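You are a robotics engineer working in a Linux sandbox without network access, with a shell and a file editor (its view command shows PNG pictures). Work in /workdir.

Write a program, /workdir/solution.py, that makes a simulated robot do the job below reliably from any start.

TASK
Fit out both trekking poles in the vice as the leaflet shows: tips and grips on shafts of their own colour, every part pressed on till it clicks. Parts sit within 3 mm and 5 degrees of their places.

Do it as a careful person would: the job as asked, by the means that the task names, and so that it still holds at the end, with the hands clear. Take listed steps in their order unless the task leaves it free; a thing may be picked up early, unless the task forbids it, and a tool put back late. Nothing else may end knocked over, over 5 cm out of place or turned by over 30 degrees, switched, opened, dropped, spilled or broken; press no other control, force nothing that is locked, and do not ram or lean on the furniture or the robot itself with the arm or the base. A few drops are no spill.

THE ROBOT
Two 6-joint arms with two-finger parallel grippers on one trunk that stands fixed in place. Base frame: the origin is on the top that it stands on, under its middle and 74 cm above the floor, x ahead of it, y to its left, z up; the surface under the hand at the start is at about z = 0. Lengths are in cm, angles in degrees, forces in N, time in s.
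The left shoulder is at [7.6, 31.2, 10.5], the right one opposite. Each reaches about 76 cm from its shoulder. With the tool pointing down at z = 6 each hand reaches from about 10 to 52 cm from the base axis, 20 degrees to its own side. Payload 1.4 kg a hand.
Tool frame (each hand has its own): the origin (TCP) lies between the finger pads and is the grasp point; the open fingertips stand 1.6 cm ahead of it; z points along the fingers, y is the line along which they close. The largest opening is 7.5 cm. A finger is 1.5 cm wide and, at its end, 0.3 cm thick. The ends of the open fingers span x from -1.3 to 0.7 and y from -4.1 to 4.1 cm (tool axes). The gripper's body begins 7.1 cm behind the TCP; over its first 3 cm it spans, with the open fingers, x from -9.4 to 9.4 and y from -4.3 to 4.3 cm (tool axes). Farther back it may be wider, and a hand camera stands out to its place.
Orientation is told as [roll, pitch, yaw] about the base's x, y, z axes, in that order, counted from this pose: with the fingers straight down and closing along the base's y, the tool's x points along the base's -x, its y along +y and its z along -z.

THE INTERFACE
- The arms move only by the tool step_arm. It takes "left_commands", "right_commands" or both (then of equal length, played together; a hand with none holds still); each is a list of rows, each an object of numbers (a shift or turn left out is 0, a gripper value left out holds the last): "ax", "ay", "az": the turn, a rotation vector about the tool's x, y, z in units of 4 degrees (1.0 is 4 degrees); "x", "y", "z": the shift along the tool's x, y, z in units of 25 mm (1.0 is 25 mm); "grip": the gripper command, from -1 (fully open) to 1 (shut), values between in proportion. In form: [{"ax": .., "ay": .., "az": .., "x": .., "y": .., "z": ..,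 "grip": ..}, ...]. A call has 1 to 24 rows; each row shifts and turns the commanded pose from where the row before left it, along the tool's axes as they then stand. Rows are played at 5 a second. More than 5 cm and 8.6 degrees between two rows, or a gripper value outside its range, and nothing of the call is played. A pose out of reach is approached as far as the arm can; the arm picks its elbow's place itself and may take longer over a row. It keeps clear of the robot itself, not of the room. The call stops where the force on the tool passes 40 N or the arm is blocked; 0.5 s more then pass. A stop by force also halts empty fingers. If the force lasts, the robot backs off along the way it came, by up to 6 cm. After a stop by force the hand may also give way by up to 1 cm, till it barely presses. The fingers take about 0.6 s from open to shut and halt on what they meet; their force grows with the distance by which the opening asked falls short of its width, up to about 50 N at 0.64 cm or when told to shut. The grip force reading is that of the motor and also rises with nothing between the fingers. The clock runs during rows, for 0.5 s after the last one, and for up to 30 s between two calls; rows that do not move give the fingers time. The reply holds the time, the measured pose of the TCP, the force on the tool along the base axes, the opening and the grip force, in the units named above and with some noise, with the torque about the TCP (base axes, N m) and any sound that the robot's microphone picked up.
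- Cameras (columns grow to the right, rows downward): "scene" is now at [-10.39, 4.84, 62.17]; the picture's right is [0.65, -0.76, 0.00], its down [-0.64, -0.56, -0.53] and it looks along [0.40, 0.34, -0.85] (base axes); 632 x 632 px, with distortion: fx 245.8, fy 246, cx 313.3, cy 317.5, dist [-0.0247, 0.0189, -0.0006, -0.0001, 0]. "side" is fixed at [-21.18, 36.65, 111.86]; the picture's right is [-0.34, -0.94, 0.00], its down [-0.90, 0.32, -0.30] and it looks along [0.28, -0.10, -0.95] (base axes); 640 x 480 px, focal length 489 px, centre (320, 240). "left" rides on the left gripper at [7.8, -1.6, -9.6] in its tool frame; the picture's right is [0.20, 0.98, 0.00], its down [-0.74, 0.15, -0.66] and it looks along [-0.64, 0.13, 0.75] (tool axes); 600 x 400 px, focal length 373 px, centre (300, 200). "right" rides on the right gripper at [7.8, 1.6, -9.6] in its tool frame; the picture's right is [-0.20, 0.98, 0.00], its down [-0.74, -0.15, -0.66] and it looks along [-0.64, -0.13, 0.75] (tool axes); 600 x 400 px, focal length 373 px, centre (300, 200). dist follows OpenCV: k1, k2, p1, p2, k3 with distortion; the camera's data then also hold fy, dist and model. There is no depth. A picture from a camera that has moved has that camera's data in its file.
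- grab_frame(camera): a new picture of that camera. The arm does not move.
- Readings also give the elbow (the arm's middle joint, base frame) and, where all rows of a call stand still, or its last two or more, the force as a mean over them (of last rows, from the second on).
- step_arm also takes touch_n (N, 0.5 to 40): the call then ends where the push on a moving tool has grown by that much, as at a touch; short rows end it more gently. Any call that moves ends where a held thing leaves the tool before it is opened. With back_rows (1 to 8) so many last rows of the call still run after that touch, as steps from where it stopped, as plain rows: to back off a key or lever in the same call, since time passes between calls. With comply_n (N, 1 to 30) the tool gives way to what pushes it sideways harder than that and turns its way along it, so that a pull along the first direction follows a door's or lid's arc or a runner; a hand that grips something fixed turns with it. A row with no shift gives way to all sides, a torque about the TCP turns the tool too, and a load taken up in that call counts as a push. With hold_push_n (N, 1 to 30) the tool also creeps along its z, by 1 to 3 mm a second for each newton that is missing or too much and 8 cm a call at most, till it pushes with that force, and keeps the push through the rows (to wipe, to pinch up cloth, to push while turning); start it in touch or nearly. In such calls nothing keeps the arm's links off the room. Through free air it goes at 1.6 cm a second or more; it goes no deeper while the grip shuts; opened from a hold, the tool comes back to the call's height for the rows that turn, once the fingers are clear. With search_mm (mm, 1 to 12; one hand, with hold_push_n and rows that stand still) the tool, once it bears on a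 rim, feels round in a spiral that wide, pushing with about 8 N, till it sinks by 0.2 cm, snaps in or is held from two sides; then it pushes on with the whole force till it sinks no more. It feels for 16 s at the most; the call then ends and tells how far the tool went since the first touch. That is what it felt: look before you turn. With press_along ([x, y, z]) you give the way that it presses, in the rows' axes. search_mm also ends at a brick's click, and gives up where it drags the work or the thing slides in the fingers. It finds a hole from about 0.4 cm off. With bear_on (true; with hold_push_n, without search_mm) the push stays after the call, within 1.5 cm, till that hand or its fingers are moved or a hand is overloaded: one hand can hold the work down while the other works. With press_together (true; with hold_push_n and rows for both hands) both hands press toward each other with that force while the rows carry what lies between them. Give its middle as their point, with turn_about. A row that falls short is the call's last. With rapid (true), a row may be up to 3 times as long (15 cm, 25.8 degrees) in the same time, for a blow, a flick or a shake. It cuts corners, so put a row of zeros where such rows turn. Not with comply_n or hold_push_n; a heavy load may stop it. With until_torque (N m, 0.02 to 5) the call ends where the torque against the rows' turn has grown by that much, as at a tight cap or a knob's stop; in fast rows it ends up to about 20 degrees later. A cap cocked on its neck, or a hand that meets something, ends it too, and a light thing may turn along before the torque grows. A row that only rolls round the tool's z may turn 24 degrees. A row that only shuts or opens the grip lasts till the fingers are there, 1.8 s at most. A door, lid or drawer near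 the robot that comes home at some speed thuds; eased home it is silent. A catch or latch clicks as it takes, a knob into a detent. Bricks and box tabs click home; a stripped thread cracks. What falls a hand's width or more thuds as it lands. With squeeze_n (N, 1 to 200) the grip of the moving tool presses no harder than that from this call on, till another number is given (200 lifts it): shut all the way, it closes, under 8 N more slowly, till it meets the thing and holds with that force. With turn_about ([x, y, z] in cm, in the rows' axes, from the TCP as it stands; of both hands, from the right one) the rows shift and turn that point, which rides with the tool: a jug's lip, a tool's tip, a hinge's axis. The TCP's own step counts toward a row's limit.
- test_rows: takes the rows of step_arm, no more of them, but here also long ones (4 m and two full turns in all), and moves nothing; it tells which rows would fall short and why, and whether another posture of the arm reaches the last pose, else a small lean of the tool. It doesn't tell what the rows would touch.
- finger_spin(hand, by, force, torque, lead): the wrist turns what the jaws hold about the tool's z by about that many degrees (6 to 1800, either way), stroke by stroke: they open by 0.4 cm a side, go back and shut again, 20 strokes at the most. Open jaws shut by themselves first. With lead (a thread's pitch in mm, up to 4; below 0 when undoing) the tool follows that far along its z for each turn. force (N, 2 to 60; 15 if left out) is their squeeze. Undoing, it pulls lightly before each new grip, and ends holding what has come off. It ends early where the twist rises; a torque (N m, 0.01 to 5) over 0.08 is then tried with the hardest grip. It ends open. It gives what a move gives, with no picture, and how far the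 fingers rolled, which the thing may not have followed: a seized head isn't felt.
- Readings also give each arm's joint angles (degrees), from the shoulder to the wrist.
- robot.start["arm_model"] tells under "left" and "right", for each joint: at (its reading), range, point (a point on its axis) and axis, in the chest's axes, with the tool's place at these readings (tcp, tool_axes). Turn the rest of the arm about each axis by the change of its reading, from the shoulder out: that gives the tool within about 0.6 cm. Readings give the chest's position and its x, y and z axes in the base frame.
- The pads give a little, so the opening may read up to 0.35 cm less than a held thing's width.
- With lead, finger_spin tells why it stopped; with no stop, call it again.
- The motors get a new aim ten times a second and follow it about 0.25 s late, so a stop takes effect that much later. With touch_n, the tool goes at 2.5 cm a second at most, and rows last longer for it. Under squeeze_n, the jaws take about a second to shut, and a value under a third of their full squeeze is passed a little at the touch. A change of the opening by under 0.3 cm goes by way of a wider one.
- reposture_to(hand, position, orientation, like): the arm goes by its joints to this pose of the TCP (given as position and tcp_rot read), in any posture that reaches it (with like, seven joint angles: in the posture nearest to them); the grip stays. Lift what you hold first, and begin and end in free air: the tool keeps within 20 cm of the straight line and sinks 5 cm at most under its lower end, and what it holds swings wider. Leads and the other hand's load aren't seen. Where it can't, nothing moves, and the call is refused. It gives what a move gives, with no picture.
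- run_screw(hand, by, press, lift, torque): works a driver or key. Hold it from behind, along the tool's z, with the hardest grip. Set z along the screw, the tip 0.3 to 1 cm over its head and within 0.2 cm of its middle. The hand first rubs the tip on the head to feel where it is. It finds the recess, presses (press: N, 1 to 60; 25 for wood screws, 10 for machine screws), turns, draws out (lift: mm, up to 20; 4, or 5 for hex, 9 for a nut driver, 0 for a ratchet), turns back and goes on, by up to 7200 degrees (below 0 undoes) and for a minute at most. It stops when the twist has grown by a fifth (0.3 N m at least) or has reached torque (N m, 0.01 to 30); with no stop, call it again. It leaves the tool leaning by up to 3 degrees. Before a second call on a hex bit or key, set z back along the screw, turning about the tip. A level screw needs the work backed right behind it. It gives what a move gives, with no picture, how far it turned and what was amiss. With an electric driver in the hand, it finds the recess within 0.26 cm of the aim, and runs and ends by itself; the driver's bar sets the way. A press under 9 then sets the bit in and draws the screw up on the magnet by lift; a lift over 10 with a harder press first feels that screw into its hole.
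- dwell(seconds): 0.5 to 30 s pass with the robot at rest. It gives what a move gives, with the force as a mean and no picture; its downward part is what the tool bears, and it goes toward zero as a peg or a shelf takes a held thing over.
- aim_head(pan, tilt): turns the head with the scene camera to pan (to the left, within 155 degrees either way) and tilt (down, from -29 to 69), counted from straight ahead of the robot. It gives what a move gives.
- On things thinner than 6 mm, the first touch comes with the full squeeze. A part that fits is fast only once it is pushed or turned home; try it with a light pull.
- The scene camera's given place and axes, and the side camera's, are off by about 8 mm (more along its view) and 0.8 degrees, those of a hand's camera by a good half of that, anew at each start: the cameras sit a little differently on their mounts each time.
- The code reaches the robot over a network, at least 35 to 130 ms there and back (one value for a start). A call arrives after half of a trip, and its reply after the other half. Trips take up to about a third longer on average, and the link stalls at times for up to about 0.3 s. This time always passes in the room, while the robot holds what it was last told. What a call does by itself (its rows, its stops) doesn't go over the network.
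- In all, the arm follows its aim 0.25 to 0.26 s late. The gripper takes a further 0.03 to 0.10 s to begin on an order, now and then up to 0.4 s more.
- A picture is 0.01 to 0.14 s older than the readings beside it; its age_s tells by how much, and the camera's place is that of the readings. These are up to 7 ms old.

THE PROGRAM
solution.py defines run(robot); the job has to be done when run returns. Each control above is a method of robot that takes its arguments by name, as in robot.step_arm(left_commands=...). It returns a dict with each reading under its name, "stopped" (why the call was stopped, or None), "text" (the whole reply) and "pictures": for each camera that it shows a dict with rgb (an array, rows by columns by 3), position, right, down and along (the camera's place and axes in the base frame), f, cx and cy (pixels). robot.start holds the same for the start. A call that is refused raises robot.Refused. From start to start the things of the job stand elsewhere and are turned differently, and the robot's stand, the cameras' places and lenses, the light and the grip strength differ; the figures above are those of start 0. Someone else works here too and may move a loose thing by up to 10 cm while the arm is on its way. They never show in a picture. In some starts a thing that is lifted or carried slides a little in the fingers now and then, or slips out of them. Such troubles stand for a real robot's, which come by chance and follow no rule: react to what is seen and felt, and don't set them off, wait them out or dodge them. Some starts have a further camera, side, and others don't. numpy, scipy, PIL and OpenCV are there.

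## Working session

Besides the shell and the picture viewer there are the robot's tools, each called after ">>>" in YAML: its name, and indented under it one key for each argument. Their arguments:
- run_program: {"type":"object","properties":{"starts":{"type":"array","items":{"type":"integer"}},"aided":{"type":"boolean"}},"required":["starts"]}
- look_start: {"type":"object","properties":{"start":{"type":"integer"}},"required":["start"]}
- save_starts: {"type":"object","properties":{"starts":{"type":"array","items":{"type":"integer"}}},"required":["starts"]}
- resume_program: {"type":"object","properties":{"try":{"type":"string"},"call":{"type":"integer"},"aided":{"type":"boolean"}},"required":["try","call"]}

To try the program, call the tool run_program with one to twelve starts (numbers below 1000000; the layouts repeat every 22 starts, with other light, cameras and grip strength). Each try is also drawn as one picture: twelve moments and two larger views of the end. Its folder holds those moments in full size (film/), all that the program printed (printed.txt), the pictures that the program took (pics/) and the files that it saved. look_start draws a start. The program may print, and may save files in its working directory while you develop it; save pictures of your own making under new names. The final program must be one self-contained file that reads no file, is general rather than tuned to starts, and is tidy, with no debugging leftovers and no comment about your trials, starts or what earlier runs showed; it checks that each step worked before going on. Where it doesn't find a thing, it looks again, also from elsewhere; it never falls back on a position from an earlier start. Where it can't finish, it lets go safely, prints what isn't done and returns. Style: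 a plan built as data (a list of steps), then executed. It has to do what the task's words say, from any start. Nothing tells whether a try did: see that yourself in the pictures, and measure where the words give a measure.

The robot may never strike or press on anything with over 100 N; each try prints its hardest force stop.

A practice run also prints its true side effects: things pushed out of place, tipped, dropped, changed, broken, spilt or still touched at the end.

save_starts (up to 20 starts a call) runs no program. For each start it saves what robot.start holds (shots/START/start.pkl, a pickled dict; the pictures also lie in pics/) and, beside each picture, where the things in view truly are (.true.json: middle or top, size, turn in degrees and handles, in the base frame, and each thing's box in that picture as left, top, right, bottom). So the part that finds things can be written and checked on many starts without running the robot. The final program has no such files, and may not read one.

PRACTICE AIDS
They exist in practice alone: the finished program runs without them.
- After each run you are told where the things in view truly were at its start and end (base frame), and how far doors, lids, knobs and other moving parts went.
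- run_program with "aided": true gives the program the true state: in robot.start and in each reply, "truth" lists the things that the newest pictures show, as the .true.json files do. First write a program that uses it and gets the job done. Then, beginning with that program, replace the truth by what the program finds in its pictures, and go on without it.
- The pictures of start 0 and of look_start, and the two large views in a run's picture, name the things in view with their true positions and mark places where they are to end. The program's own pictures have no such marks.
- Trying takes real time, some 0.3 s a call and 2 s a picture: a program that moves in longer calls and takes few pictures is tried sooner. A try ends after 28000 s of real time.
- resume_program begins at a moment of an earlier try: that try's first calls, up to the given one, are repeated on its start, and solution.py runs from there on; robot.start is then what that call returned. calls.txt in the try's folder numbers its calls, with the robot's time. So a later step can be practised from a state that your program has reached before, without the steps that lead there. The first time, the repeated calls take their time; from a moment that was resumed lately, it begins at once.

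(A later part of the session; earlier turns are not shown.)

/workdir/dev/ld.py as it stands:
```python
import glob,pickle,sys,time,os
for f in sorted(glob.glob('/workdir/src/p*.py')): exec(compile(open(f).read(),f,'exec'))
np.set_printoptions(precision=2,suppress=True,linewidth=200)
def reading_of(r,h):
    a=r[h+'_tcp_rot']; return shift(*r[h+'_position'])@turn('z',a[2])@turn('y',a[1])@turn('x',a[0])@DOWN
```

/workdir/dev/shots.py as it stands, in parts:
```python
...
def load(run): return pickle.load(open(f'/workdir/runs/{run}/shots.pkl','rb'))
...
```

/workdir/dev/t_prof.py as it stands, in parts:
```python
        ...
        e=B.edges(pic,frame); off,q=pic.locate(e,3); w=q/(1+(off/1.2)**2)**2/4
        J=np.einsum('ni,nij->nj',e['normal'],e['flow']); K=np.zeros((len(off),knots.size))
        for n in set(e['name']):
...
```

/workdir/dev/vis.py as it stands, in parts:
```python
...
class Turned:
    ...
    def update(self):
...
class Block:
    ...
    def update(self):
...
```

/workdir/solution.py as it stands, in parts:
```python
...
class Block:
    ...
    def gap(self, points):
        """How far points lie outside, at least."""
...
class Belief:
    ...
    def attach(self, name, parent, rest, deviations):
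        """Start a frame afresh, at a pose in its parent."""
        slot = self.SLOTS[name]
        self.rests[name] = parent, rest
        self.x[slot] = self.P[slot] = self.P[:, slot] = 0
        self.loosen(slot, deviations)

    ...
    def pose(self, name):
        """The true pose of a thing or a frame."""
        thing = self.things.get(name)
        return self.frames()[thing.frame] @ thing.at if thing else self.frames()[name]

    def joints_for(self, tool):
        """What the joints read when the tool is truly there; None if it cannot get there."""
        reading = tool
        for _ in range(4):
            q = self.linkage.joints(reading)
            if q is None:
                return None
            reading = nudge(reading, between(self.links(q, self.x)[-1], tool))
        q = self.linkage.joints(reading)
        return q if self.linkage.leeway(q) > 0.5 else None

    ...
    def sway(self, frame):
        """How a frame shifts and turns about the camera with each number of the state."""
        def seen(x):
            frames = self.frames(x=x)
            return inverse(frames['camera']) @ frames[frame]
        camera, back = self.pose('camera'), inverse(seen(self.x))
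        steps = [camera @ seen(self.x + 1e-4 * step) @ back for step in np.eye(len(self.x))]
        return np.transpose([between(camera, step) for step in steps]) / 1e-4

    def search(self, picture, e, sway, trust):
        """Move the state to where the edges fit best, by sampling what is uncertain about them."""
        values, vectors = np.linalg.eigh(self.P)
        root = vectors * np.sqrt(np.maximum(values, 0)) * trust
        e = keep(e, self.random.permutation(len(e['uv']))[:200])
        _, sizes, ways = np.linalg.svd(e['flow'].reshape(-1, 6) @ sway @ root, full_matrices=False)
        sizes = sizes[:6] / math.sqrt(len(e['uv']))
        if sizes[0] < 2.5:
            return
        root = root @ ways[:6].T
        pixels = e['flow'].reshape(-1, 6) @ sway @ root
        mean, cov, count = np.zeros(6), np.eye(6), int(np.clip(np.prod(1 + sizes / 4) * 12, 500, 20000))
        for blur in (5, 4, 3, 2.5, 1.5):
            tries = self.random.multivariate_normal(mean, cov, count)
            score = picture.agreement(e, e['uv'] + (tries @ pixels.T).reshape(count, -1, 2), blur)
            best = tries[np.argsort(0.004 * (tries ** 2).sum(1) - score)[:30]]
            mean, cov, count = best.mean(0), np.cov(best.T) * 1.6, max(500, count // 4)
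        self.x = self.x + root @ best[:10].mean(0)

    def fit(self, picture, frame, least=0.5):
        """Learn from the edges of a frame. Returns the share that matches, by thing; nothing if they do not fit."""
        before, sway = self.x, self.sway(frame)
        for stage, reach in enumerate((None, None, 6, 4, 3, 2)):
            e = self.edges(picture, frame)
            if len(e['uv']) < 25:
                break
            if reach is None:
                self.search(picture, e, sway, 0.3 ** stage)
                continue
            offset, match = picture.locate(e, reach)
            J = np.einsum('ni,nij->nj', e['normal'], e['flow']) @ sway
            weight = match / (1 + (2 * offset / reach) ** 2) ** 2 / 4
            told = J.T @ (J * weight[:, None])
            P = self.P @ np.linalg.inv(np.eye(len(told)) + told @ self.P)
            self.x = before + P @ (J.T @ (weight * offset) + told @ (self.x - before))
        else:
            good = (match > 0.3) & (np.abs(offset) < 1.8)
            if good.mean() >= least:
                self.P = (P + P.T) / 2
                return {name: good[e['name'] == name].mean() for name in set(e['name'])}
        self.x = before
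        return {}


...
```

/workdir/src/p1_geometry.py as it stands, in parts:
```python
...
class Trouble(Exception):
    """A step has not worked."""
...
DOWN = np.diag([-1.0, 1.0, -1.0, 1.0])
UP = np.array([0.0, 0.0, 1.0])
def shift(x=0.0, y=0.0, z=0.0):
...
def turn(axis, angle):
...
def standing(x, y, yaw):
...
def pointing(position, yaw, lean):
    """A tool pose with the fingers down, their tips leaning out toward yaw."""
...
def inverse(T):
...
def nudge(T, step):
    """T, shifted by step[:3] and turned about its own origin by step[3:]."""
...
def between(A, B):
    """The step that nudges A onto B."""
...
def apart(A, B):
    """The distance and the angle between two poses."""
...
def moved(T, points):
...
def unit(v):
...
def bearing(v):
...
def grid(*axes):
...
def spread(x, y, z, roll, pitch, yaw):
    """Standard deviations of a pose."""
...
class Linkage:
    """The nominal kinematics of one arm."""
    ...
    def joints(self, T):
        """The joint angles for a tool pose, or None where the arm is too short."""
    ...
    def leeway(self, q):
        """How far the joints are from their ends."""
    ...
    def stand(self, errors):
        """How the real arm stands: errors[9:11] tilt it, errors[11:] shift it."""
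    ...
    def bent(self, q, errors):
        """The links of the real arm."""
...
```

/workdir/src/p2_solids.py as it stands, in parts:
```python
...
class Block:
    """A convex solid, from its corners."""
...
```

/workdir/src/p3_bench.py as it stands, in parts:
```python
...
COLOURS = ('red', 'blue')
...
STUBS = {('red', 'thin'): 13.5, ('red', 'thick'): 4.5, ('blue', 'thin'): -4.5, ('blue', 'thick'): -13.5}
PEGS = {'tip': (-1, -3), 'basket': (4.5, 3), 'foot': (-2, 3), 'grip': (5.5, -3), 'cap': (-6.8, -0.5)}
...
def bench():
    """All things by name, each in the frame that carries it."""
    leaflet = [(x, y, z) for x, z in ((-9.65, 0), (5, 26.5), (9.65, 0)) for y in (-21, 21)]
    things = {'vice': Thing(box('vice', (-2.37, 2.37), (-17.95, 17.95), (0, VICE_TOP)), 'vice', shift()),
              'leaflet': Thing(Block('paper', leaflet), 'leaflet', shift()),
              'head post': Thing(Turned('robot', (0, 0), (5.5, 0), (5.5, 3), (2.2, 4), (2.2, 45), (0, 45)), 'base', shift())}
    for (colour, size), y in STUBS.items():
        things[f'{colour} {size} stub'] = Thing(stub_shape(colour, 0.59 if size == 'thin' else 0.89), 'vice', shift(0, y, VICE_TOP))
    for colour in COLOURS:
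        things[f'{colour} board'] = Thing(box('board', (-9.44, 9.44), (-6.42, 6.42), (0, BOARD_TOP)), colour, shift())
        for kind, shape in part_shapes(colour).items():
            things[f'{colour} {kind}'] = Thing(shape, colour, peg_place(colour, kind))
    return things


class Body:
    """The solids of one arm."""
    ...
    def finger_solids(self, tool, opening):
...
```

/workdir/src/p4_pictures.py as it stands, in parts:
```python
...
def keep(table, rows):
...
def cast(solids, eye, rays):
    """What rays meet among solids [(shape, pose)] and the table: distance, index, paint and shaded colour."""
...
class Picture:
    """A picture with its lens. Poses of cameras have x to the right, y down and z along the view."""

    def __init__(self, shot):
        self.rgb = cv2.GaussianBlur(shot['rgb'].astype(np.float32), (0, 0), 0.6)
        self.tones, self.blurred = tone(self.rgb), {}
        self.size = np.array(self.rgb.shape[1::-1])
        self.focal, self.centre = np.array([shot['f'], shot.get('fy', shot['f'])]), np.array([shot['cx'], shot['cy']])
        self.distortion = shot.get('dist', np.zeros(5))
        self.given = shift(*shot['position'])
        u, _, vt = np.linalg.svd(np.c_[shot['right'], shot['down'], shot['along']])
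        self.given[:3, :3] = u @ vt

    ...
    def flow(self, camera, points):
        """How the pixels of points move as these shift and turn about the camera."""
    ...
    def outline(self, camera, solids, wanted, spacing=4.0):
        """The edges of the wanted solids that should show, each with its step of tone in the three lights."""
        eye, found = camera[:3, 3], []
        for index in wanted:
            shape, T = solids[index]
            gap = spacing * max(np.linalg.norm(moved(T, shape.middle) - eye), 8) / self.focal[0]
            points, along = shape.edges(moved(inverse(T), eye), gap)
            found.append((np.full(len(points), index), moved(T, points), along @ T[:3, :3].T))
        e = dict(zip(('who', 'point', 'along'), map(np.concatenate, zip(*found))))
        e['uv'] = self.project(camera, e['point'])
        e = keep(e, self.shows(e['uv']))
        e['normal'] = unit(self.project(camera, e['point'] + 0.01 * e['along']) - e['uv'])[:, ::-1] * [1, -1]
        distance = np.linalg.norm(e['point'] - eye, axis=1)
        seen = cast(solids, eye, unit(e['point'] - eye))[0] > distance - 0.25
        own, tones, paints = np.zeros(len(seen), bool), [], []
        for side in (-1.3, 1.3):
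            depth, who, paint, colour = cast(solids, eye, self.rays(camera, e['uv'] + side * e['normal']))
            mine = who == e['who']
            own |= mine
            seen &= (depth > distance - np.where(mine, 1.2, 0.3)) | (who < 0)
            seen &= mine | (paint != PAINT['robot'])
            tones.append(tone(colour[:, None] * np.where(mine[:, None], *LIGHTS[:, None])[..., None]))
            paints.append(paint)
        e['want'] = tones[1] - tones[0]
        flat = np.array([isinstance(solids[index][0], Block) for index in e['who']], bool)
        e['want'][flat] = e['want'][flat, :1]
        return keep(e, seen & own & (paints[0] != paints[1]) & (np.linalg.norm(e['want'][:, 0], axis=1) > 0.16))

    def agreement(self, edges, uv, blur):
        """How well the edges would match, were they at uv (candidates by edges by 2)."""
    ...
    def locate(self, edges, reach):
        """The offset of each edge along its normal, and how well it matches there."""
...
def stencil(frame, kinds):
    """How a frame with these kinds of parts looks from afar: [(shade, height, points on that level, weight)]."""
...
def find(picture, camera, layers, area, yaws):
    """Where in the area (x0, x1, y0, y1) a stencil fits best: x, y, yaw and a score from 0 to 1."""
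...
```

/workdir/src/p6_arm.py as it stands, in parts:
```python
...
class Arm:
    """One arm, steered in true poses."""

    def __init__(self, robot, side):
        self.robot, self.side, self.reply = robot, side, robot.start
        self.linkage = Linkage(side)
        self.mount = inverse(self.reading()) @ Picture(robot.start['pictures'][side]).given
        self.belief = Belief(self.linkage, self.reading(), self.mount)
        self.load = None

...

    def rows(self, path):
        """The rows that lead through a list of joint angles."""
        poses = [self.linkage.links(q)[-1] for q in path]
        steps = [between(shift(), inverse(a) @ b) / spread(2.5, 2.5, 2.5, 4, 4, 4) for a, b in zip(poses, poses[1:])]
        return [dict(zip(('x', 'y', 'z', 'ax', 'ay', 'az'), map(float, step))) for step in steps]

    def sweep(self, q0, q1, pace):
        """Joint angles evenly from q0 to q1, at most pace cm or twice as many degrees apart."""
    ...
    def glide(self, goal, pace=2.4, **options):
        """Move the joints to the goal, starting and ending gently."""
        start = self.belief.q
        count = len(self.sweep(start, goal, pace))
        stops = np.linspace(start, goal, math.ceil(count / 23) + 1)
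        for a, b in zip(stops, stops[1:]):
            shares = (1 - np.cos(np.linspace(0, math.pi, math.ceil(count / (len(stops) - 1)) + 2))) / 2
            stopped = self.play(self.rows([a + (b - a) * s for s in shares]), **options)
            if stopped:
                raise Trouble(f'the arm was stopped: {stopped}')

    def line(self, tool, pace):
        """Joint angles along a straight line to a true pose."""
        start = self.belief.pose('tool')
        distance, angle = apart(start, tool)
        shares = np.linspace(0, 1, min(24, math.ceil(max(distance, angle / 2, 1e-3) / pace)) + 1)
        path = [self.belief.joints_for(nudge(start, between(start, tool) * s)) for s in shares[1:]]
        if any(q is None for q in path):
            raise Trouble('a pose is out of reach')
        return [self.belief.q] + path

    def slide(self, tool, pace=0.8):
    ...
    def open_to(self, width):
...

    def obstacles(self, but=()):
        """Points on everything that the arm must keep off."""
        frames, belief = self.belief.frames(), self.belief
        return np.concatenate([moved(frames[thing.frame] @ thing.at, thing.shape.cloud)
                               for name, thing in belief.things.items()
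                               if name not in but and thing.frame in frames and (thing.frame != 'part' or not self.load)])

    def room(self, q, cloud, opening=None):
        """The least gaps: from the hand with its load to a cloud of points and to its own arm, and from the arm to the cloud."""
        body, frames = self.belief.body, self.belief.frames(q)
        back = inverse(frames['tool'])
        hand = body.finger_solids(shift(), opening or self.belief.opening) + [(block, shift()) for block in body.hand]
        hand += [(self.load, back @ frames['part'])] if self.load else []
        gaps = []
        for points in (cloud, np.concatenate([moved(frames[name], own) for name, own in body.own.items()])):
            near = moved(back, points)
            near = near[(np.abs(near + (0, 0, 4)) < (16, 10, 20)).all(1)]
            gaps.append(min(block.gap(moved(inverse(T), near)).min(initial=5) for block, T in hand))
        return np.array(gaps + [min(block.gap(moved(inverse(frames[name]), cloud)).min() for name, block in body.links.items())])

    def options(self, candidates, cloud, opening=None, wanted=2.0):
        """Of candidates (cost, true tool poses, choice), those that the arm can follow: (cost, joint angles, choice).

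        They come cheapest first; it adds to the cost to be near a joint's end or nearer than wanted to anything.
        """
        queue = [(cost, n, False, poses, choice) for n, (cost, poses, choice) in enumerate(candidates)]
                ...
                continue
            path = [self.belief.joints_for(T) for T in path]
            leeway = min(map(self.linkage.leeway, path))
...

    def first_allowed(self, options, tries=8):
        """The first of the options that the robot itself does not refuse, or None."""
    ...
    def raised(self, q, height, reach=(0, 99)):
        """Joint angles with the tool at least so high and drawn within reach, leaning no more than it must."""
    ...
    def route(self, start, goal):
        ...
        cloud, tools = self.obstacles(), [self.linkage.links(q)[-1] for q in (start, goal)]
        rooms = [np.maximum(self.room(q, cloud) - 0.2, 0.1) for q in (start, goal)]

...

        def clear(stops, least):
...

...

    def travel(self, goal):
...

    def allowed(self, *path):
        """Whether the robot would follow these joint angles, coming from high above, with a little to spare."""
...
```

```bash
cd /workdir && export OMP_NUM_THREADS=1 && cp -r src dev/src_v1 && cat > src/p5_belief.py <<'E'


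# ---------------------------------------------------------------- what is known, and how well

SIDES = ('left', 'right')


class Belief:
    """A Kalman filter over the errors of both arms and the poses of the frames that carry things.

    The frames 'left' and 'right' are the tools; 'part' carries the part in work.
    """

    SLOTS = {name: slice(6 * i, 6 * i + 6)
             for i, name in enumerate((*SIDES, 'left camera', 'right camera', 'vice', *COLOURS, 'leaflet', 'part'))}
    ERRORS = {'left': slice(54, 68), 'right': slice(68, 82)}
    # A tool strays this much from its arm's model, and strays anew as the joints travel.
    STRAY = spread(0.06, 0.06, 0.06, 0.2, 0.2, 0.2)

    def __init__(self):
        self.things, self.random = bench(), np.random.default_rng(0)
        self.x, self.P, self.rests, self.arms = np.zeros(82), np.zeros((82, 82)), {}, {}

    def add_arm(self, arm):
        self.arms[arm.side], slot = arm, self.ERRORS[arm.side]
        mean = np.array([0, 0.4, 0, 2, 0, 0, 0.05, 0.05, 0.7, 0, -1, 0, 0, 0])
        deviations = np.array([0.4, 0.6, 0.6, 2.3, 1.4, 2.8, 0.1, 0.1, 0.6, 0.5, 0.6, 0.7, 0.7, 0.5])
        # The readings are trimmed to be about right at the arm's home, which ties the shift to the other errors.
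        home = lambda errors: arm.linkage.bent(Linkage.HOME, errors)[-1][:3, 3]
        tie = np.eye(14)
        tie[11:, :11] = np.transpose([home(np.zeros(14)) - home(step) for step in np.eye(14)[:11]])
        self.x[slot], self.P[slot, slot] = tie @ mean, tie @ np.diag(deviations ** 2) @ tie.T
        self.loosen(arm.side, self.STRAY)
        self.attach(f'{arm.side} camera', arm.side, arm.mount, spread(0.45, 0.35, 0.5, 0.4, 0.4, 0.4))

    def loosen(self, frame, deviations):
        slot = self.SLOTS[frame]
        self.P[slot, slot] += np.diag(np.square(deviations))

    def attach(self, frame, parent, rest, deviations):
        """Start a frame afresh, at a pose in its parent."""
        slot = self.SLOTS[frame]
        self.rests[frame] = parent, rest
        self.x[slot] = self.P[slot] = self.P[:, slot] = 0
        self.loosen(frame, deviations)

    def forget_stray(self, side, travel):
        """Allow for the joints of an arm having travelled so many degrees."""
        slot, kept = self.SLOTS[side], 0.95 * math.exp(-travel / 25)
        self.x[slot] *= kept
        self.P[slot] *= kept
        self.P[:, slot] *= kept
        self.loosen(side, self.STRAY * math.sqrt(1 - kept ** 2))

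    def links(self, side, q, x=None):
        """The true poses of an arm's links when its joints read q."""
        x = self.x if x is None else x
        links = self.arms[side].linkage.bent(q, x[self.ERRORS[side]])
        return dict(zip(('column', 'upper', 'fore'), links), tool=nudge(links[-1], x[self.SLOTS[side]]), base=shift())

    def pose(self, name, x=None):
        """The true pose of a thing or a frame."""
        x = self.x if x is None else x
        if name in self.things:
            return self.pose(self.things[name].frame, x) @ self.things[name].at
        if name in self.rests:
            parent, rest = self.rests[name]
            return self.pose(parent, x) @ nudge(rest, x[self.SLOTS[name]])
        return self.links(name, self.arms[name].q, x)['tool'] if name in SIDES else shift()

    def joints_for(self, side, tool):
        """What the joints read when the tool is truly there; None if it cannot get there."""
        linkage, errors = self.arms[side].linkage, self.x[self.ERRORS[side]]
        true = linkage.joints(inverse(linkage.stand(errors)) @ nudge(tool, -self.x[self.SLOTS[side]]))
        if true is None:
            return None
        q = true - linkage.play(true - linkage.play(true, errors), errors)
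        return q if linkage.leeway(q) > 0.5 else None

    def solids(self):
        """All things whose place is known, by name, as (shape, pose)."""
        frames = {name: self.pose(name) for name in ('base', *self.rests)}
        return {name: (thing.shape, frames[thing.frame] @ thing.at) for name, thing in self.things.items() if thing.frame in frames}

    def edges(self, picture, frame):
        """The edges that a frame should show, and how their pixels move with it."""
        solids, camera = self.solids(), self.pose(picture.camera)
        names = [name for name, thing in self.things.items() if thing.frame == frame]
        for side, arm in self.arms.items():
            links = self.links(side, arm.q)
            solids.update({f'{side} finger {i}': solid for i, solid in enumerate(arm.body.finger_solids(links['tool'], arm.opening))})
            solids.update({f'{side} rail': (arm.body.rail, links['tool']), f'{side} column': (arm.body.column, links['column'])})
            names += [f'{side} finger {i}' for i in (0, 1, 3, 4) if side == frame]
        e = picture.outline(camera, list(solids.values()), [list(solids).index(name) for name in names])
        e['name'] = np.array(list(solids))[e['who']]
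        e['flow'] = picture.flow(camera, e['point'])
        return e

    def sway(self, picture, frame):
        """How a frame shifts and turns about the camera with each number of the state."""
        seen = lambda x: inverse(self.pose(picture.camera, x)) @ self.pose(frame, x)
        camera, back = self.pose(picture.camera), inverse(seen(self.x))
        steps = [camera @ seen(self.x + 1e-4 * step) @ back for step in np.eye(len(self.x))]
        return np.transpose([between(camera, step) for step in steps]) / 1e-4

    def search(self, picture, e, sway, trust):
        """Move the state to where the edges fit best, by sampling what is uncertain about them."""
        values, vectors = np.linalg.eigh(self.P)
        root = vectors * np.sqrt(np.maximum(values, 0)) * trust
        e = keep(e, self.random.permutation(len(e['uv']))[:200])
        _, sizes, ways = np.linalg.svd(e['flow'].reshape(-1, 6) @ sway @ root, full_matrices=False)
        sizes = sizes[:6] / math.sqrt(len(e['uv']))
        if sizes[0] < 2.5:
            return
        root = root @ ways[:6].T
        pixels = e['flow'].reshape(-1, 6) @ sway @ root
        mean, cov, count = np.zeros(6), np.eye(6), int(np.clip(np.prod(1 + sizes / 4) * 12, 500, 20000))
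        for blur in (5, 4, 3, 2.5, 1.5):
            tries = self.random.multivariate_normal(mean, cov, count)
            score = picture.agreement(e, e['uv'] + (tries @ pixels.T).reshape(count, -1, 2), blur)
            best = tries[np.argsort(0.004 * (tries ** 2).sum(1) - score)[:30]]
            mean, cov, count = best.mean(0), np.cov(best.T) * 1.6, max(500, count // 4)
        self.x = self.x + root @ best[:10].mean(0)

    def fit(self, picture, frame, least=0.55):
        """Learn from the edges of a frame. Returns the share that matches, by thing; nothing if they do not fit."""
        before, sway = self.x, self.sway(picture, frame)
        for stage, reach in enumerate((None, None, 6, 4, 3, 2)):
            e = self.edges(picture, frame)
            if len(e['uv']) < 25:
                break
            if reach is None:
                self.search(picture, e, sway, 0.3 ** stage)
                continue
            offset, match = picture.locate(e, reach)
            J = np.einsum('ni,nij->nj', e['normal'], e['flow']) @ sway
            weight = match / (1 + (2 * offset / reach) ** 2) ** 2 / 4
            told = J.T @ (J * weight[:, None])
            P = self.P @ np.linalg.inv(np.eye(len(told)) + told @ self.P)
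            self.x = before + P @ (J.T @ (weight * offset) + told @ (self.x - before))
        else:
            good = (match > 0.3) & (np.abs(offset) < 1.8)
            if good.mean() >= least:
                self.P = (P + P.T) / 2
                return {name: good[e['name'] == name].mean() for name in set(e['name'])}
        self.x = before
        return {}
E
python3 - <<'E'
p='/workdir/src/p4_pictures.py'; s=open(p).read()
s=s.replace('''    def __init__(self, shot):
        self.rgb = cv2''','''    def __init__(self, reply, name):
        shot, self.camera = reply['pictures'][name], f'{name} camera'
        self.rgb = cv2''')
s=s.replace('''        eye, found = camera[:3, 3], []
''','''        eye, found = camera[:3, 3], [(np.zeros(0, int), np.zeros((0, 3)), np.zeros((0, 3)))]
''')
open(p,'w').write(s)
p='/workdir/src/p6_arm.py'; s=open(p).read()
a=s.index("    def __init__(self, robot, side)"); b=s.index("    def rows(self")
s=s[:a]+'''    def __init__(self, robot, side, belief):
        self.robot, self.side, self.belief, self.reply = robot, side, belief, robot.start
        self.linkage = Linkage(side)
        self.body = Body(self.linkage.sign)
        self.q, self.opening = self.linkage.joints(self.reading()), self.read('gripper_width')
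        self.mount = inverse(self.reading()) @ Picture(robot.start, side).given
        self.load, self.clicks, self.tuned = None, 0, False
        belief.add_arm(self)

    def read(self, name):
        return self.reply[f'{self.side}_{name}']

    def reading(self):
        roll, pitch, yaw = self.read('tcp_rot')
        return shift(*self.read('position')) @ turn('z', yaw) @ turn('y', pitch) @ turn('x', roll) @ DOWN

    def tool(self):
        return self.belief.pose(self.side)

    def joints_for(self, tool):
        return self.belief.joints_for(self.side, tool)

    def facing(self, point):
        return bearing(point - self.linkage.base)

    def note(self, reply, reading):
        q = self.linkage.joints(reading)
        self.belief.forget_stray(self.side, np.abs(q - self.q).max())
        self.q, self.opening = q, self.read('gripper_width')
        self.clicks += 'snap' in str(reply.get('heard'))

    def photo(self):
        reply = self.robot.grab_frame(camera=self.side)
        picture = Picture(reply, self.side)
        self.note(reply, picture.given @ inverse(self.mount))
        return picture

    def play(self, rows, **options):
        self.reply = self.robot.step_arm(**{self.side + '_commands': rows}, **options)
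        self.note(self.reply, self.reading())
        return self.reply['stopped']

'''+s[b:]
s=s.replace("self.belief.q","self.q").replace("self.belief.pose('tool')","self.tool()").replace("self.belief.joints_for(nudge","self.joints_for(nudge").replace("self.belief.joints_for(T)","self.joints_for(T)")
a=s.index("    def obstacles(self"); b=s.index("    def options(self")
s=s[:a]+'''    def obstacles(self, but=()):
        """Points on everything that the arm must keep off."""
        other = self.belief.arms[SIDES[self.side == 'left']]
        links = self.belief.links(other.side, other.q)
        return np.concatenate([moved(T, shape.cloud) for name, (shape, T) in self.belief.solids().items()
                               if name not in but and not (self.load and self.belief.things[name].frame == 'part')]
                              + [moved(links[name], points) for name, points in other.body.own.items()])

    def room(self, q, cloud, opening=None):
        """The least gaps: from the hand with its load to a cloud of points and to its own arm, and from the arm to the cloud."""
        body, links = self.body, self.belief.links(self.side, q)
        hand = body.finger_solids(shift(), opening or self.opening) + [(block, shift()) for block in body.hand]
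        hand += [(self.load, self.belief.rests['part'][1])] if self.load else []
        gaps = []
        for points in (cloud, np.concatenate([moved(links[name], own) for name, own in body.own.items()])):
            near = moved(inverse(links['tool']), points)
            near = near[(np.abs(near + (0, 0, 4)) < (16, 10, 20)).all(1)]
            gaps.append(min(block.gap(moved(inverse(T), near)).min(initial=5) for block, T in hand))
        return np.array(gaps + [min(block.gap(moved(inverse(links[name]), cloud)).min() for name, block in body.links.items())])

'''+s[b:]
s=s.replace("rooms = [np.maximum(self.room(q, cloud) - 0.2, 0.1) for q in (start, goal)]","rooms = [np.maximum(self.room(q, cloud) - 0.2, 0.1) for q in (start, goal)]")
s=s.replace('''    def allowed(self''','''    def rest(self):
        """Joint angles with the hand high up and off to its own side."""
        yaw = 55 * self.linkage.sign
        return self.linkage.joints(pointing(moved(standing(*self.linkage.base[:2], yaw), (19, 0, 22)), yaw, 15))

    def allowed(self''')
open(p,'w').write(s)
E
cat > src/p7_job.py <<'E'


# ---------------------------------------------------------------- the job

@dataclass
class Kind:
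    """How a kind of part is held and where it goes."""
    stub: str       # the stub whose pile it joins
    entry: float    # the height of what it goes over
    seat: float     # the height of its foot once it is home
    hold: float     # how far above its foot the pads take it
    width: float    # its width there
    opening: float  # how far the fingers open around it
    above: float    # from how far above the hand comes down on it


KINDS = {'tip': Kind('thin', 7.5, 5.8, 2.05, 1.6, 3.6, 3.0),
         'basket': Kind('thin', 13.0, 6.95, 1.2, 5.0, 6.4, 2.0),
         'foot': Kind('thin', 13.0, 10.55, 2.3, 2.5, 4.3, 2.8),
         'grip': Kind('thick', 7.5, 4.5, 5.8, 3.15, 5.8, 3.0),
         'cap': Kind('thick', 16.4, 15.5, 1.15, 3.5, 5.3, 2.4)}
PLAN = [f'{colour} {kind}' for kind in KINDS for colour in COLOURS]
PAD = shift(0.25, 0, -0.9)


def holding(kind, lean):
    """The tool's pose in the frame of a part that it holds."""
    return pointing((0, 0, KINDS[kind].hold), 0, lean) @ PAD


class Fitter:
    def __init__(self, robot):
        self.robot, self.belief = robot, Belief()
        self.arms, self.arm = [Arm(robot, side, self.belief) for side in SIDES], None
        scene = Picture(robot.start, 'scene')
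        *vice, score = find(scene, scene.given, stencil('vice', ()), (5, 40, -45, 45), np.arange(-30, 31, 1.5))
        self.belief.attach('vice', 'base', standing(*vice), spread(1.5, 1.5, 0, 0, 0, 2))
        y = vice[1]
        for name, area in (('leaflet', (28, 56, y - 25, y + 25)), ('red', (-5, 40, y + 18, y + 50)), ('blue', (-5, 40, y - 50, y - 18))):
            *place, score = find(scene, scene.given, stencil(name, PEGS), area, np.arange(-60, 61, 4))
            self.belief.attach(name, 'base', standing(*place), spread(1.5, 1.5, 0, 0, 0, 5))

    def look(self, *frames):
        picture = self.arm.photo()
        return [self.belief.fit(picture, frame) for frame in frames]

    def viewpoint(self, target, lowest):
        """Joint angles from which the hand camera sees a point well, with the fingers well clear."""
        arm, candidates = self.arm, []
        out = (target - arm.linkage.base)[:2]
        for z, lean, back, twist in grid(lowest + np.array([0, 2, 4, 7, 10]), (-8, 0, 10, 20, 30), (0, 3, 6, 9, 13, 18), (0, 20)):
            spot = np.r_[target[:2] - unit(out) * min(back, np.linalg.norm(out) - 11), z]
            tool = pointing(spot, bearing(out) + twist * arm.linkage.sign, lean)
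            seen = moved(inverse(tool @ arm.mount), target)
            candidates.append((np.linalg.norm(seen) + 40 * np.linalg.norm(seen[:2] / seen[2]), [tool], None))
        found = arm.first_allowed(arm.options(candidates, arm.obstacles(), wanted=4), 20)
        if not found:
            raise Trouble('there is no place to look from')
        return found[1][0]

    def begin(self):
        for arm in self.arms:
            arm.glide(arm.raised(arm.q, 18))
            arm.glide(arm.raised(arm.q, 22, (19, 19)))
            arm.glide(arm.rest())

    def use(self, arm):
        """Make an arm the working one; the first time, tune its camera on its fingers and its joints on the vice."""
        if self.arm and self.arm is not arm:
            self.arm.travel(self.arm.rest())
        self.arm = arm
        if not arm.tuned:
            vice = self.belief.pose('vice')
            along = np.clip(moved(inverse(vice), arm.linkage.base)[1], -13, 13) - 7 * arm.linkage.sign
            arm.travel(self.viewpoint(moved(vice, (0, along, 4)), 13))
            for width in (2.5, 5, 7.5):
                arm.open_to(width)
                picture = arm.photo()
                self.belief.fit(picture, arm.side)
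            arm.tuned = bool(self.belief.fit(picture, 'vice'))

    def stub(self, part):
        colour, kind = part.split()
        return f'{colour} {KINDS[kind].stub} stub'

    def place_pose(self, part, height, yaw, in_hand):
        return shift(*self.belief.pose(self.stub(part))[:2, 3], height) @ turn('z', yaw) @ in_hand

    def pile(self, part):
        return [self.stub(part)] + [p for p in PLAN if self.stub(p) == self.stub(part) and self.belief.things[p].frame == 'vice']

    def plans(self, arm, part):
        """Ways for an arm to move a part: (cost, lean of the hand, options to take it, options to put it), cheapest first."""
        colour, kind = part.split()
        spec, shape = KINDS[kind], self.belief.things[part].shape
        source, target = self.belief.pose(part), self.belief.pose(self.stub(part))[:3, 3]
        around_source, around_target = arm.obstacles([part, f'{colour} board']), arm.obstacles([part] + self.pile(part))
        tall = [solid for name, solid in self.belief.solids().items() if name.endswith('grip') and name != part]
        points, plans = moved(source, shape.cloud[::5]), []

        def hidden(tool):
            eye = (tool @ arm.mount)[:3, 3]
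            return np.mean(cast(tall, eye, unit(points - eye))[0] < np.linalg.norm(points - eye, axis=1) - 0.5)

        for lean in range(-10, 41, 5):
            hand, takes, puts = holding(kind, lean), [], []
            for twist in np.arange(-112, 113, 7):
                yaw = arm.facing(source[:3, 3]) + twist
                poses = [shift(*source[:3, 3] + up * UP) @ turn('z', yaw) @ hand for up in (spec.above, 0)]
                takes.append((abs(twist) / 30 + 6 * hidden(poses[1]), poses, yaw))
                yaw = arm.facing(target) + twist
                puts.append((abs(twist) / 20, [self.place_pose(part, z, yaw, hand) for z in (spec.entry + 1.5, spec.seat - 0.5)], yaw))
            ends = arm.options(takes, around_source, spec.opening), arm.options(puts, around_target, spec.opening)
            firsts = [next(options, None) for options in ends]
            if all(firsts):
                cost = firsts[0][0] + firsts[1][0] + abs(lean) / 3 + (np.linalg.norm(target - arm.linkage.base) / 22) ** 2
                plans.append((cost, lean, *(itertools.chain([first], rest) for first, rest in zip(firsts, ends))))
        return sorted(plans, key=lambda plan: plan[0])

    def choose(self, part, arms):
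        """The arm, the lean of its hand, its yaw at the part and its yaw at the vice."""
        plans = [(cost + (4 if arm is not self.arm else 0), arm, *rest) for arm in arms for cost, *rest in self.plans(arm, part)]
        for _, arm, lean, takes, puts in sorted(plans, key=lambda plan: plan[0]):
            take = arm.first_allowed(takes, 4)
            put = take and arm.first_allowed(puts, 4)
            if put:
                return arm, lean, take[2], put[2]
        raise Trouble('no hand can get at it')

    def steer(self, goal, frames, within, tries=4):
        """Go to a pose that the pictures keep correcting."""
        for _ in range(tries):
            self.arm.slide(goal())
            self.look(*frames)
            distance, angle = apart(self.arm.tool(), goal())
            if distance < within and angle < 10 * within:
                return

    def pick(self, part):
        colour, kind = part.split()
        belief, spec = self.belief, KINDS[kind]
        thing = belief.things[part]
        arm = min(self.arms, key=lambda arm: min([plan[0] for plan in self.plans(arm, part)], default=999) + 4 * (arm is not self.arm))
        self.use(arm)
        arm.travel(self.viewpoint((belief.pose(part)[:3, 3] + belief.pose(colour)[:3, 3]) / 2, 17))
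        self.look(colour)
        arm.open_to(spec.opening)
        _, lean, take, put = self.choose(part, [arm])
        grasp = lambda up: shift(*belief.pose(part)[:3, 3] + up * UP) @ turn('z', take) @ holding(kind, lean)
        arm.travel(arm.joints_for(grasp(spec.above)))
        self.look(colour)
        self.steer(lambda: grasp(1), [colour], 0.2)
        self.steer(lambda: grasp(0), [colour], 0.15)
        in_hand = inverse(arm.tool()) @ shift(*belief.pose(part)[:3, 3]) @ turn('z', take)
        arm.open_to(0)
        in_hand[1, 3] = 0
        belief.attach('part', arm.side, in_hand, spread(0.15, 0.05, 0.15, 1, 2, 0))
        thing.frame, thing.at = 'part', shift()
        arm.load = Block('robot', thing.shape.cloud)
        arm.slide(shift(z=3) @ arm.tool(), 0.5)
        belief.loosen(colour, spread(0.2, 0.2, 0, 0, 0, 1))
        self.look('part', colour)
        return put

    def place(self, part, yaw):
        arm, belief, spec = self.arm, self.belief, KINDS[part.split()[1]]
        goal = lambda z: self.place_pose(part, z, yaw, inverse(belief.pose('part')) @ arm.tool())
        arm.travel(arm.joints_for(goal(spec.entry + 1.5)))
        belief.loosen('part', spread(0.2, 0.02, 0.2, 0.5, 3, 0))
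        self.look('part', 'vice')
        self.steer(lambda: goal(spec.entry + 0.4), ['part', 'vice'], 0.1)
        if spec.entry > spec.seat + 4:
            self.steer(lambda: goal(spec.seat + 3), ['part', 'vice'], 0.1)
        self.press(goal, spec)
        arm.open_to(spec.opening)
        thing = belief.things[part]
        belief.attach('part', 'vice', inverse(belief.pose('vice')) @ belief.pose('part'), spread(0.1, 0.1, 0.3, 1, 1, 0))
        arm.load = None
        arm.slide(shift(z=1.5) @ arm.tool())
        self.look('vice', 'part')
        thing.frame, thing.at = 'vice', shift(0, STUBS[part.split()[0], spec.stub], spec.seat)

    def press(self, goal, spec):
        arm, clicks = self.arm, self.arm.clicks
        arm.play(arm.rows(arm.line(goal(spec.seat + 0.3), 0.2)), touch_n=12)
        for _ in range(12):
            if arm.clicks > clicks:
                return
            if arm.read('force')[2] > 30:
                break
            arm.play(arm.rows(arm.line(shift(z=-0.2) @ arm.tool(), 0.1)))
        raise Trouble('it did not click')
E
cat > dev/fake.py <<'E'
# kinematic stand-in for the robot: no pictures, the belief is told the layout
exec(open('/workdir/dev/ld.py').read())
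from scipy.spatial.transform import Rotation
LAY=pickle.load(open('/workdir/dev/layouts.pkl','rb')); FAR=np.array([[99,99,99.]])
class Fake:
    def __init__(s,n):
        s.start=pickle.load(open(f'/workdir/shots/{n}/start.pkl','rb')); s.r=dict(s.start); s.tests=0; s.refused=0; s.worst=9; s.calls=0; s.tops=[]
    def poses(s,kw):
        h='left' if 'left_commands' in kw else 'right'; T=reading_of(s.r,h); out=[]; w=s.r[h+'_gripper_width']
        for row in kw[h+'_commands']:
            T=T@nudge(shift(),np.array([row.get(k,0) for k in('x','y','z','ax','ay','az')])*spread(2.5,2.5,2.5,4,4,4)); out.append(T)
            if 'grip' in row: w=3.75*(1-row['grip']) or KINDS[s.kind].width
        return h,out,w
    def step_arm(s,**kw):
        h,P,w=s.poses(kw); T=P[-1]; a=Rotation.from_matrix((T@DOWN)[:3,:3]).as_euler('xyz',degrees=True); s.calls+=1; arm=s.f.belief.arms[h]
        for U in P[::2]: s.worst=min(s.worst,arm.room(arm.linkage.joints(U),FAR)[1])
        s.r=dict(s.r,stopped=None,heard='snap',**{h+'_position':T[:3,3],h+'_tcp_rot':a,h+'_gripper_width':w}); return s.r
    def test_rows(s,**kw):
        h,P,w=s.poses(kw); arm=s.f.belief.arms[h]; s.tests+=1
        bad=any(arm.linkage.leeway(arm.linkage.joints(T))<0 or arm.room(arm.linkage.joints(T),FAR)[1]<1.2 for T in P[-4:]); s.refused+=bad
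        return {'text':'short' if bad else 'ok'}
E
cat > dev/t_plan.py <<'E'
exec(open('/workdir/dev/fake.py').read())
Belief.fit=lambda s,*a:{'x':1}; Arm.photo=lambda s:None
def who(s,q):
    B=s.belief; F=B.links(s.side,q); hand=s.body.finger_solids(F['tool'],s.opening)+[(b,F['tool']) for b in s.body.hand]+[(b,F[n]) for n,b in s.body.links.items()]+([(s.load,F['tool']@B.rests['part'][1])] if s.load else [])
    return min((round(float(b.gap(moved(inverse(T)@B.pose(nm),t.shape.cloud)).min()),1),'ffffffrmscUFL'[i],nm) for i,(b,T) in enumerate(hand) for nm,t in B.things.items() if t.frame!='part'),round(float(s.room(q,FAR)[1]),1)
_route=Arm.route
def route(s,a,b):
    try: o=_route(s,a,b)
    except Trouble:
        cloud=s.obstacles(); print('\n  q',a.round(),b.round(),'tcp',s.linkage.links(a)[-1][:3,3],s.linkage.links(b)[-1][:3,3],s.room(a,cloud),s.room(b,cloud))
        for h in(19,25):
            st=[a,s.raised(a,min(h,s.linkage.links(a)[-1][2,3]+7)),s.raised(a,h,(15,18)),s.raised(b,h,(15,18)),s.raised(b,min(h,s.linkage.links(b)[-1][2,3]+7)),b]
            print('  ',h,[who(s,min(s.sweep(u,v,1.5),key=lambda q:s.room(q,cloud).min())) for u,v in zip(st,st[1:]) if u is not v])
        raise
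    s.robot.tops.append(max(s.linkage.links(q)[-1][2,3] for q in o)); return o
Arm.route=route
_choose=Fitter.choose
def choose(s,part,arms):
    o=arm,lean,take,put=_choose(s,part,arms); c,k=part.split(); src=s.belief.pose(part)[:3,3]; dst=s.belief.pose(s.stub(part))[:3,3]
    h=holding(k,lean); r1=arm.room(arm.joints_for(shift(*src)@turn('z',take)@h),arm.obstacles([part,c+' board']))
    r2=arm.room(arm.joints_for(s.place_pose(part,KINDS[k].seat,put,h)),arm.obstacles([part]+s.pile(part)))
    flag=lambda r:('(%.1f,%.1f,%.1f)'%tuple(np.minimum(r,9)) if (r<(.9,1.5,1)).any() else '')
    print(f'{c[0]}{k[0]}{arm.side[0].upper()} {lean}/{take-arm.facing(src):.0f}{flag(r1)}/{put-arm.facing(dst):.0f}{flag(r2)}',end=' '); return o
Fitter.choose=choose
for n in eval(sys.argv[1]):
    R=Fake(n); f=R.f=Fitter(R); t0=time.time(); off=shift(*np.random.default_rng(n).normal(0,.4,2))
    for k in('vice','red','blue','leaflet'): f.belief.attach(k,'base',off@standing(*LAY[n][k]),np.zeros(6))
    print(n,end=': '); 
    try:
        f.begin()
        for part in PLAN: R.kind=part.split()[1]; f.place(part,f.pick(part))
    except Trouble as t: print('TROUBLE',t,end=' ')
    print(f'| {R.tests}/{R.refused} own {R.worst:.1f} top {max(R.tops):.0f} {time.time()-t0:.0f}s',flush=True)
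E
timeout 570 python3 dev/t_plan.py "[6,8,16,20,14,0]" > /tmp/a.txt 2>&1 & timeout 570 python3 dev/t_plan.py "[1,3,9,13,15,17]" > /tmp/b.txt 2>&1; wait; cat /tmp/a.txt /tmp/b.txt | cut -c1-260
```

```text
6: Traceback (most recent call last):
  File "/workdir/dev/t_plan.py", line 31, in <module>
    for part in PLAN: R.kind=part.split()[1]; f.place(part,f.pick(part))
                                                           ~~~~~~^^^^^^
  File "/workdir/src/p7_job.py", line 143, in pick
    arm = min(self.arms, key=lambda arm: min([plan[0] for plan in self.plans(arm, part)], default=999) + 4 * (arm is not self.arm))
  File "/workdir/src/p7_job.py", line 143, in <lambda>
    arm = min(self.arms, key=lambda arm: min([plan[0] for plan in self.plans(arm, part)], default=999) + 4 * (arm is not self.arm))
                                                                  ~~~~~~~~~~^^^^^^^^^^^
  File "/workdir/src/p7_job.py", line 96, in plans
    source, target = self.belief.pose(part), self.belief.pose(self.stub(part))[:3, 3]
                                             ~~~~~~~~~~~~~~~~^^^^^^^^^^^^^^^^^
  File "/workdir/src/p5_belief.py", line 65, in pose
    return self.pose(self.things[name].frame, x) @ self.things[name].at
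           ~~~~~~~~~^^^^^^^^^^^^^^^^^^^^^^^^^^^^
  File "/workdir/src/p5_belief.py", line 65, in pose
    return self.pose(self.things[name].frame, x) @ self.things[name].at
           ~~~~~~~~~^^^^^^^^^^^^^^^^^^^^^^^^^^^^
  File "/workdir/src/p5_belief.py", line 65, in pose
    return self.pose(self.things[name].frame, x) @ self.things[name].at
           ~~~~~~~~~^^^^^^^^^^^^^^^^^^^^^^^^^^^^
  [Previous line repeated 993 more times]
RecursionError: maximum recursion depth exceeded
1: Traceback (most recent call last):
  File "/workdir/dev/t_plan.py", line 31, in <module>
    for part in PLAN: R.kind=part.split()[1]; f.place(part,f.pick(part))
                                                           ~~~~~~^^^^^^
  File "/workdir/src/p7_job.py", line 143, in pick
    arm = min(self.arms, key=lambda arm: min([plan[0] for plan in self.plans(arm, part)], default=999) + 4 * (arm is not self.arm))
  File "/workdir/src/p7_job.py", line 143, in <lambda>
    arm = min(self.arms, key=lambda arm: min([plan[0] for plan in self.plans(arm, part)], default=999) + 4 * (arm is not self.arm))
                                                                  ~~~~~~~~~~^^^^^^^^^^^
  File "/workdir/src/p7_job.py", line 96, in plans
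    source, target = self.belief.pose(part), self.belief.pose(self.stub(part))[:3, 3]
                                             ~~~~~~~~~~~~~~~~^^^^^^^^^^^^^^^^^
  File "/workdir/src/p5_belief.py", line 65, in pose
    return self.pose(self.things[name].frame, x) @ self.things[name].at
           ~~~~~~~~~^^^^^^^^^^^^^^^^^^^^^^^^^^^^
  File "/workdir/src/p5_belief.py", line 65, in pose
    return self.pose(self.things[name].frame, x) @ self.things[name].at
           ~~~~~~~~~^^^^^^^^^^^^^^^^^^^^^^^^^^^^
  File "/workdir/src/p5_belief.py", line 65, in pose
    return self.pose(self.things[name].frame, x) @ self.things[name].at
           ~~~~~~~~~^^^^^^^^^^^^^^^^^^^^^^^^^^^^
  [Previous line repeated 993 more times]
RecursionError: maximum recursion depth exceeded
```

```bash
cd /workdir && export OMP_NUM_THREADS=1 && sed -i "s/things = {'vice': Thing/things = {'vice bar': Thing/; s/'leaflet': Thing(Block/'leaflet stand': Thing(Block/" src/p3_bench.py
timeout 570 python3 dev/t_plan.py "[6,8,16,20,14,0]" > /tmp/a.txt 2>&1 & timeout 570 python3 dev/t_plan.py "[1,3,9,13,15,17]" > /tmp/b.txt 2>&1; wait; cat /tmp/a.txt /tmp/b.txt | cut -c1-260 | tail -40
```

```text
6: rtL 0/-84/0 btR 0/-63/0 rbL 5/105/0 bbR 5/0/0 rfR 15/0/0 bfR 15/0/0 rgR 25/0/0 bgR 10/0/-28 rcR 10/-7/0 bcR 30/-42/0 | 32/0 own 2.3 top 22 67s
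8: rtL 0/56/35 btL 0/-77/0 rbL 15/42(0.5,5.0,2.9)/35 bbL 10/-7/21 rfL 20/0/0 bfL 10/7/0 rgL 15/0/21(2.9,1.4,2.6) bgL 5/0/0 rcL 35/-42/0 bcL 10/0/0 | 36/4 own 1.5 top 22 75s
16: rtL 0/-77/0 btR 0/-49/0 rbR 5/-7/0 bbR 5/7/0 rfR 5/-21/0 bfR 15/7/0 rgR 5/-14/0 bgR 15/-21/-28 rcR 10/-56/0 
  q [84. 27. 58. 82. 89.  1.] [88. 29. 80. 61. 97. 56.] tcp [ 9.59  8.88 17.82] [ 5.95 11.41  6.33] [3.92 5.   2.97] [1.22 5.   1.32]
   19 [((2.9, 'F', 'head post'), 5.0), ((1.7, 'f', 'head post'), 5.0), ((2.3, 'f', 'head post'), 5.0), ((-1.2, 'c', 'head post'), 5.0), ((0.9, 'F', 'head post'), 5.0)]
   25 [((2.8, 'F', 'head post'), 5.0), ((1.6, 'f', 'head post'), 5.0), ((2.5, 'f', 'head post'), 5.0), ((-2.3, 'F', 'head post'), 5.0), ((0.9, 'F', 'head post'), 5.0)]
TROUBLE there is no clear way | 34/4 own 1.8 top 22 72s
20: rtR 5/63/0 btR 0/-112/-35 rbR 0/-21/0 TROUBLE no hand can get at it | 11/0 own 2.1 top 22 38s
14: rtR 0/105/0 btR 5/-112/-35 rbR 0/7/0 TROUBLE no hand can get at it | 13/1 own 2.1 top 22 45s
0: rtL 0/112/35 btL 0/-42/0 rbL 10/28(0.8,5.0,3.3)/35 bbL 0/28/0 rfL 15/-21/0 bfL 10/14/0 rgL 15/0/28 bgL 0/0/0 rcL 30/0/0 bcL 10/0/0 | 31/0 own 2.3 top 22 70s
1: rtL 0/-77/0 btR 0/-91/0 rbR 10/14/0 bbR 5/-21/0 rfR 5/0/0 bfR 15/0/0 rgR 5/14/0 bgR 15/0/-28 rcR 10/0/0 bcR 35/42/0 | 37/4 own 2.1 top 22 68s
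3: rtL 0/-84/0 btR 0/-56/0 rbL 40/-77/0 bbR 5/0/0 rfR 15/0/0 bfR 15/0/0 rgR 15/0/0 bgR 10/0/-28 rcR 15/0/0 bcR 30/-28/0 | 32/0 own 1.8 top 22 66s
9: rtL 0/70/35 btL 0/-105/0 rbL 10/56(0.9,5.0,3.2)/28 bbL 5/-49/0 rfL 20/0/0 bfL 10/0/0 rgL 15/0/28 bgL 10/0/0 rcL 35/0/0 bcL 10/7/0 | 36/4 own 1.9 top 22 68s
13: rtL 0/70/35 btL 0/-70/0 rbL 10/56(0.9,5.0,4.0)/35 bbL 5/0/0 rfL 15/0/0 bfL 10/0/0 rgL 5/0/0 bgL 5/0/0 rcL 30/-35/0 bcL 10/0/0 | 31/0 own 2.0 top 22 63s
15: rtL 0/-105/0 btR 0/-98/-14 rbL 5/84/0 bbR 10/-21(0.9,3.8,3.8)/-28 rfR 20/-7/0 bfR 15/35/0 rgR 20/0/0 TROUBLE no hand can get at it | 46/17 own 2.0 top 22 64s
17: rtL 0/-84/0 btR 0/-56/0 rbR 10/0/0 bbR 5/0/0 rfR 10/-14/0 bfR 15/7/0 rgR 5/0/0 bgR 10/0/-28 rcR 15/0/0 bcR 30/-28/0 | 32/0 own 2.2 top 22 65s
```

```bash
cd /workdir && export OMP_NUM_THREADS=1 && cat > /tmp/d2.py <<'E'
exec(open('/workdir/dev/fake.py').read())
R=Fake(0); f=R.f=Fitter(R); B=f.belief; arm=f.arms[0]
print('errors',B.x[B.ERRORS['left']])
for kind in('tip','basket','foot','grip','cap'):
  sp=KINDS[kind]; print(kind,'leeway at entry+1 / own gap at seat; twists -15 0 15 25 35 50')
  for lean in{'tip':(-5,0,5),'basket':(0,5,10,15),'foot':(10,15,20,25),'grip':(5,10,15),'cap':(20,25,30,35)}[kind]:
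    print(f'{lean:4d}',end=': ')
    for tw in(-15,0,15,25,35,50):
        P=[shift(16.1,30,z)@turn('z',tw)@holding(kind,lean) for z in(sp.entry+1,sp.seat-.3)]
        q=[arm.linkage.joints(T) for T in P]; lw=arm.linkage.leeway(q[0]-arm.linkage.play(q[0],B.x[B.ERRORS['left']]))
        print(f'{lw:5.1f}/{arm.room(q[1],FAR,sp.opening)[1]:4.1f}',end='  ')
    print()
E
python3 /tmp/d2.py
```

```text
errors [ 0.    0.4   0.    2.    0.    0.    0.05  0.05  0.7   0.   -1.    1.14  0.   -0.21]
tip leeway at entry+1 / own gap at seat; twists -15 0 15 25 35 50
  -5:   7.6/ 1.0    7.7/ 1.2    7.6/ 1.2    7.5/ 1.3    7.3/ 2.4    6.9/ 1.7  
   0:   9.2/ 0.6    9.3/ 0.6    9.2/ 0.8    9.0/ 1.0    8.7/ 2.3    7.9/ 1.4  
   5:  10.8/-0.0   11.0/ 0.2   10.8/ 0.6   10.4/ 1.2    9.9/ 1.8    8.8/ 1.0  
basket leeway at entry+1 / own gap at seat; twists -15 0 15 25 35 50
   0:  -0.6/ 0.8   -0.5/ 0.9   -0.6/ 0.9   -0.8/ 1.0   -1.1/ 2.3   -1.7/ 1.1  
   5:   1.3/ 0.2    1.5/ 0.2    1.3/ 0.7    1.0/ 1.3    0.5/ 1.8   -0.5/ 0.7  
  10:   3.2/-0.1    3.5/-0.1    3.2/ 0.5    2.7/ 1.2    2.0/ 1.2    0.4/ 0.3  
  15:   5.1/-0.3    5.5/-0.3    5.1/ 0.1    4.3/ 1.3    3.2/ 0.7    0.9/-0.0  
foot leeway at entry+1 / own gap at seat; twists -15 0 15 25 35 50
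  10:   1.2/ 1.6    1.4/ 1.9    1.2/ 1.9    0.6/ 2.2   -0.1/ 2.2   -1.7/ 1.8  
  15:   3.1/ 1.4    3.6/ 1.9    3.1/ 2.0    2.3/ 2.3    1.2/ 2.0   -1.2/ 1.4  
  20:   5.0/ 1.3    5.7/ 1.5    5.0/ 1.8    3.7/ 2.4    1.9/ 1.8   -1.5/ 1.6  
  25:   6.6/ 1.0    7.8/ 1.1    6.6/ 1.6    4.5/ 2.3    1.8/ 1.7   -2.9/ 1.3  
grip leeway at entry+1 / own gap at seat; twists -15 0 15 25 35 50
   5:   3.1/ 1.1    3.3/ 1.1    3.1/ 1.4    2.8/ 1.6    2.3/ 2.2    1.3/ 0.9  
  10:   5.0/ 0.5    5.2/ 0.9    5.0/ 1.5    4.4/ 1.6    3.7/ 1.8    2.1/ 0.8  
  15:   6.7/ 0.4    7.2/ 0.8    6.7/ 0.9    5.9/ 2.0    4.8/ 1.4    2.5/ 0.7  
cap leeway at entry+1 / own gap at seat; twists -15 0 15 25 35 50
  20:   1.2/ 2.5    1.9/ 3.1    1.2/ 3.1   -0.1/ 3.2   -2.0/ 3.0   -5.5/ 2.2  
  25:   3.0/ 2.4    4.3/ 2.7    3.0/ 2.9    0.9/ 3.5   -2.0/ 3.2   -6.9/ 2.3  
  30:   4.3/ 2.2    6.7/ 2.7    4.3/ 2.8    0.7/ 3.7   -3.5/ 3.4   -9.9/ 2.5  
  35:   4.2/ 2.0    9.1/ 2.3    4.2/ 2.6   -1.8/ 3.7   -7.5/ 3.6  -14.5/ 2.7  
```

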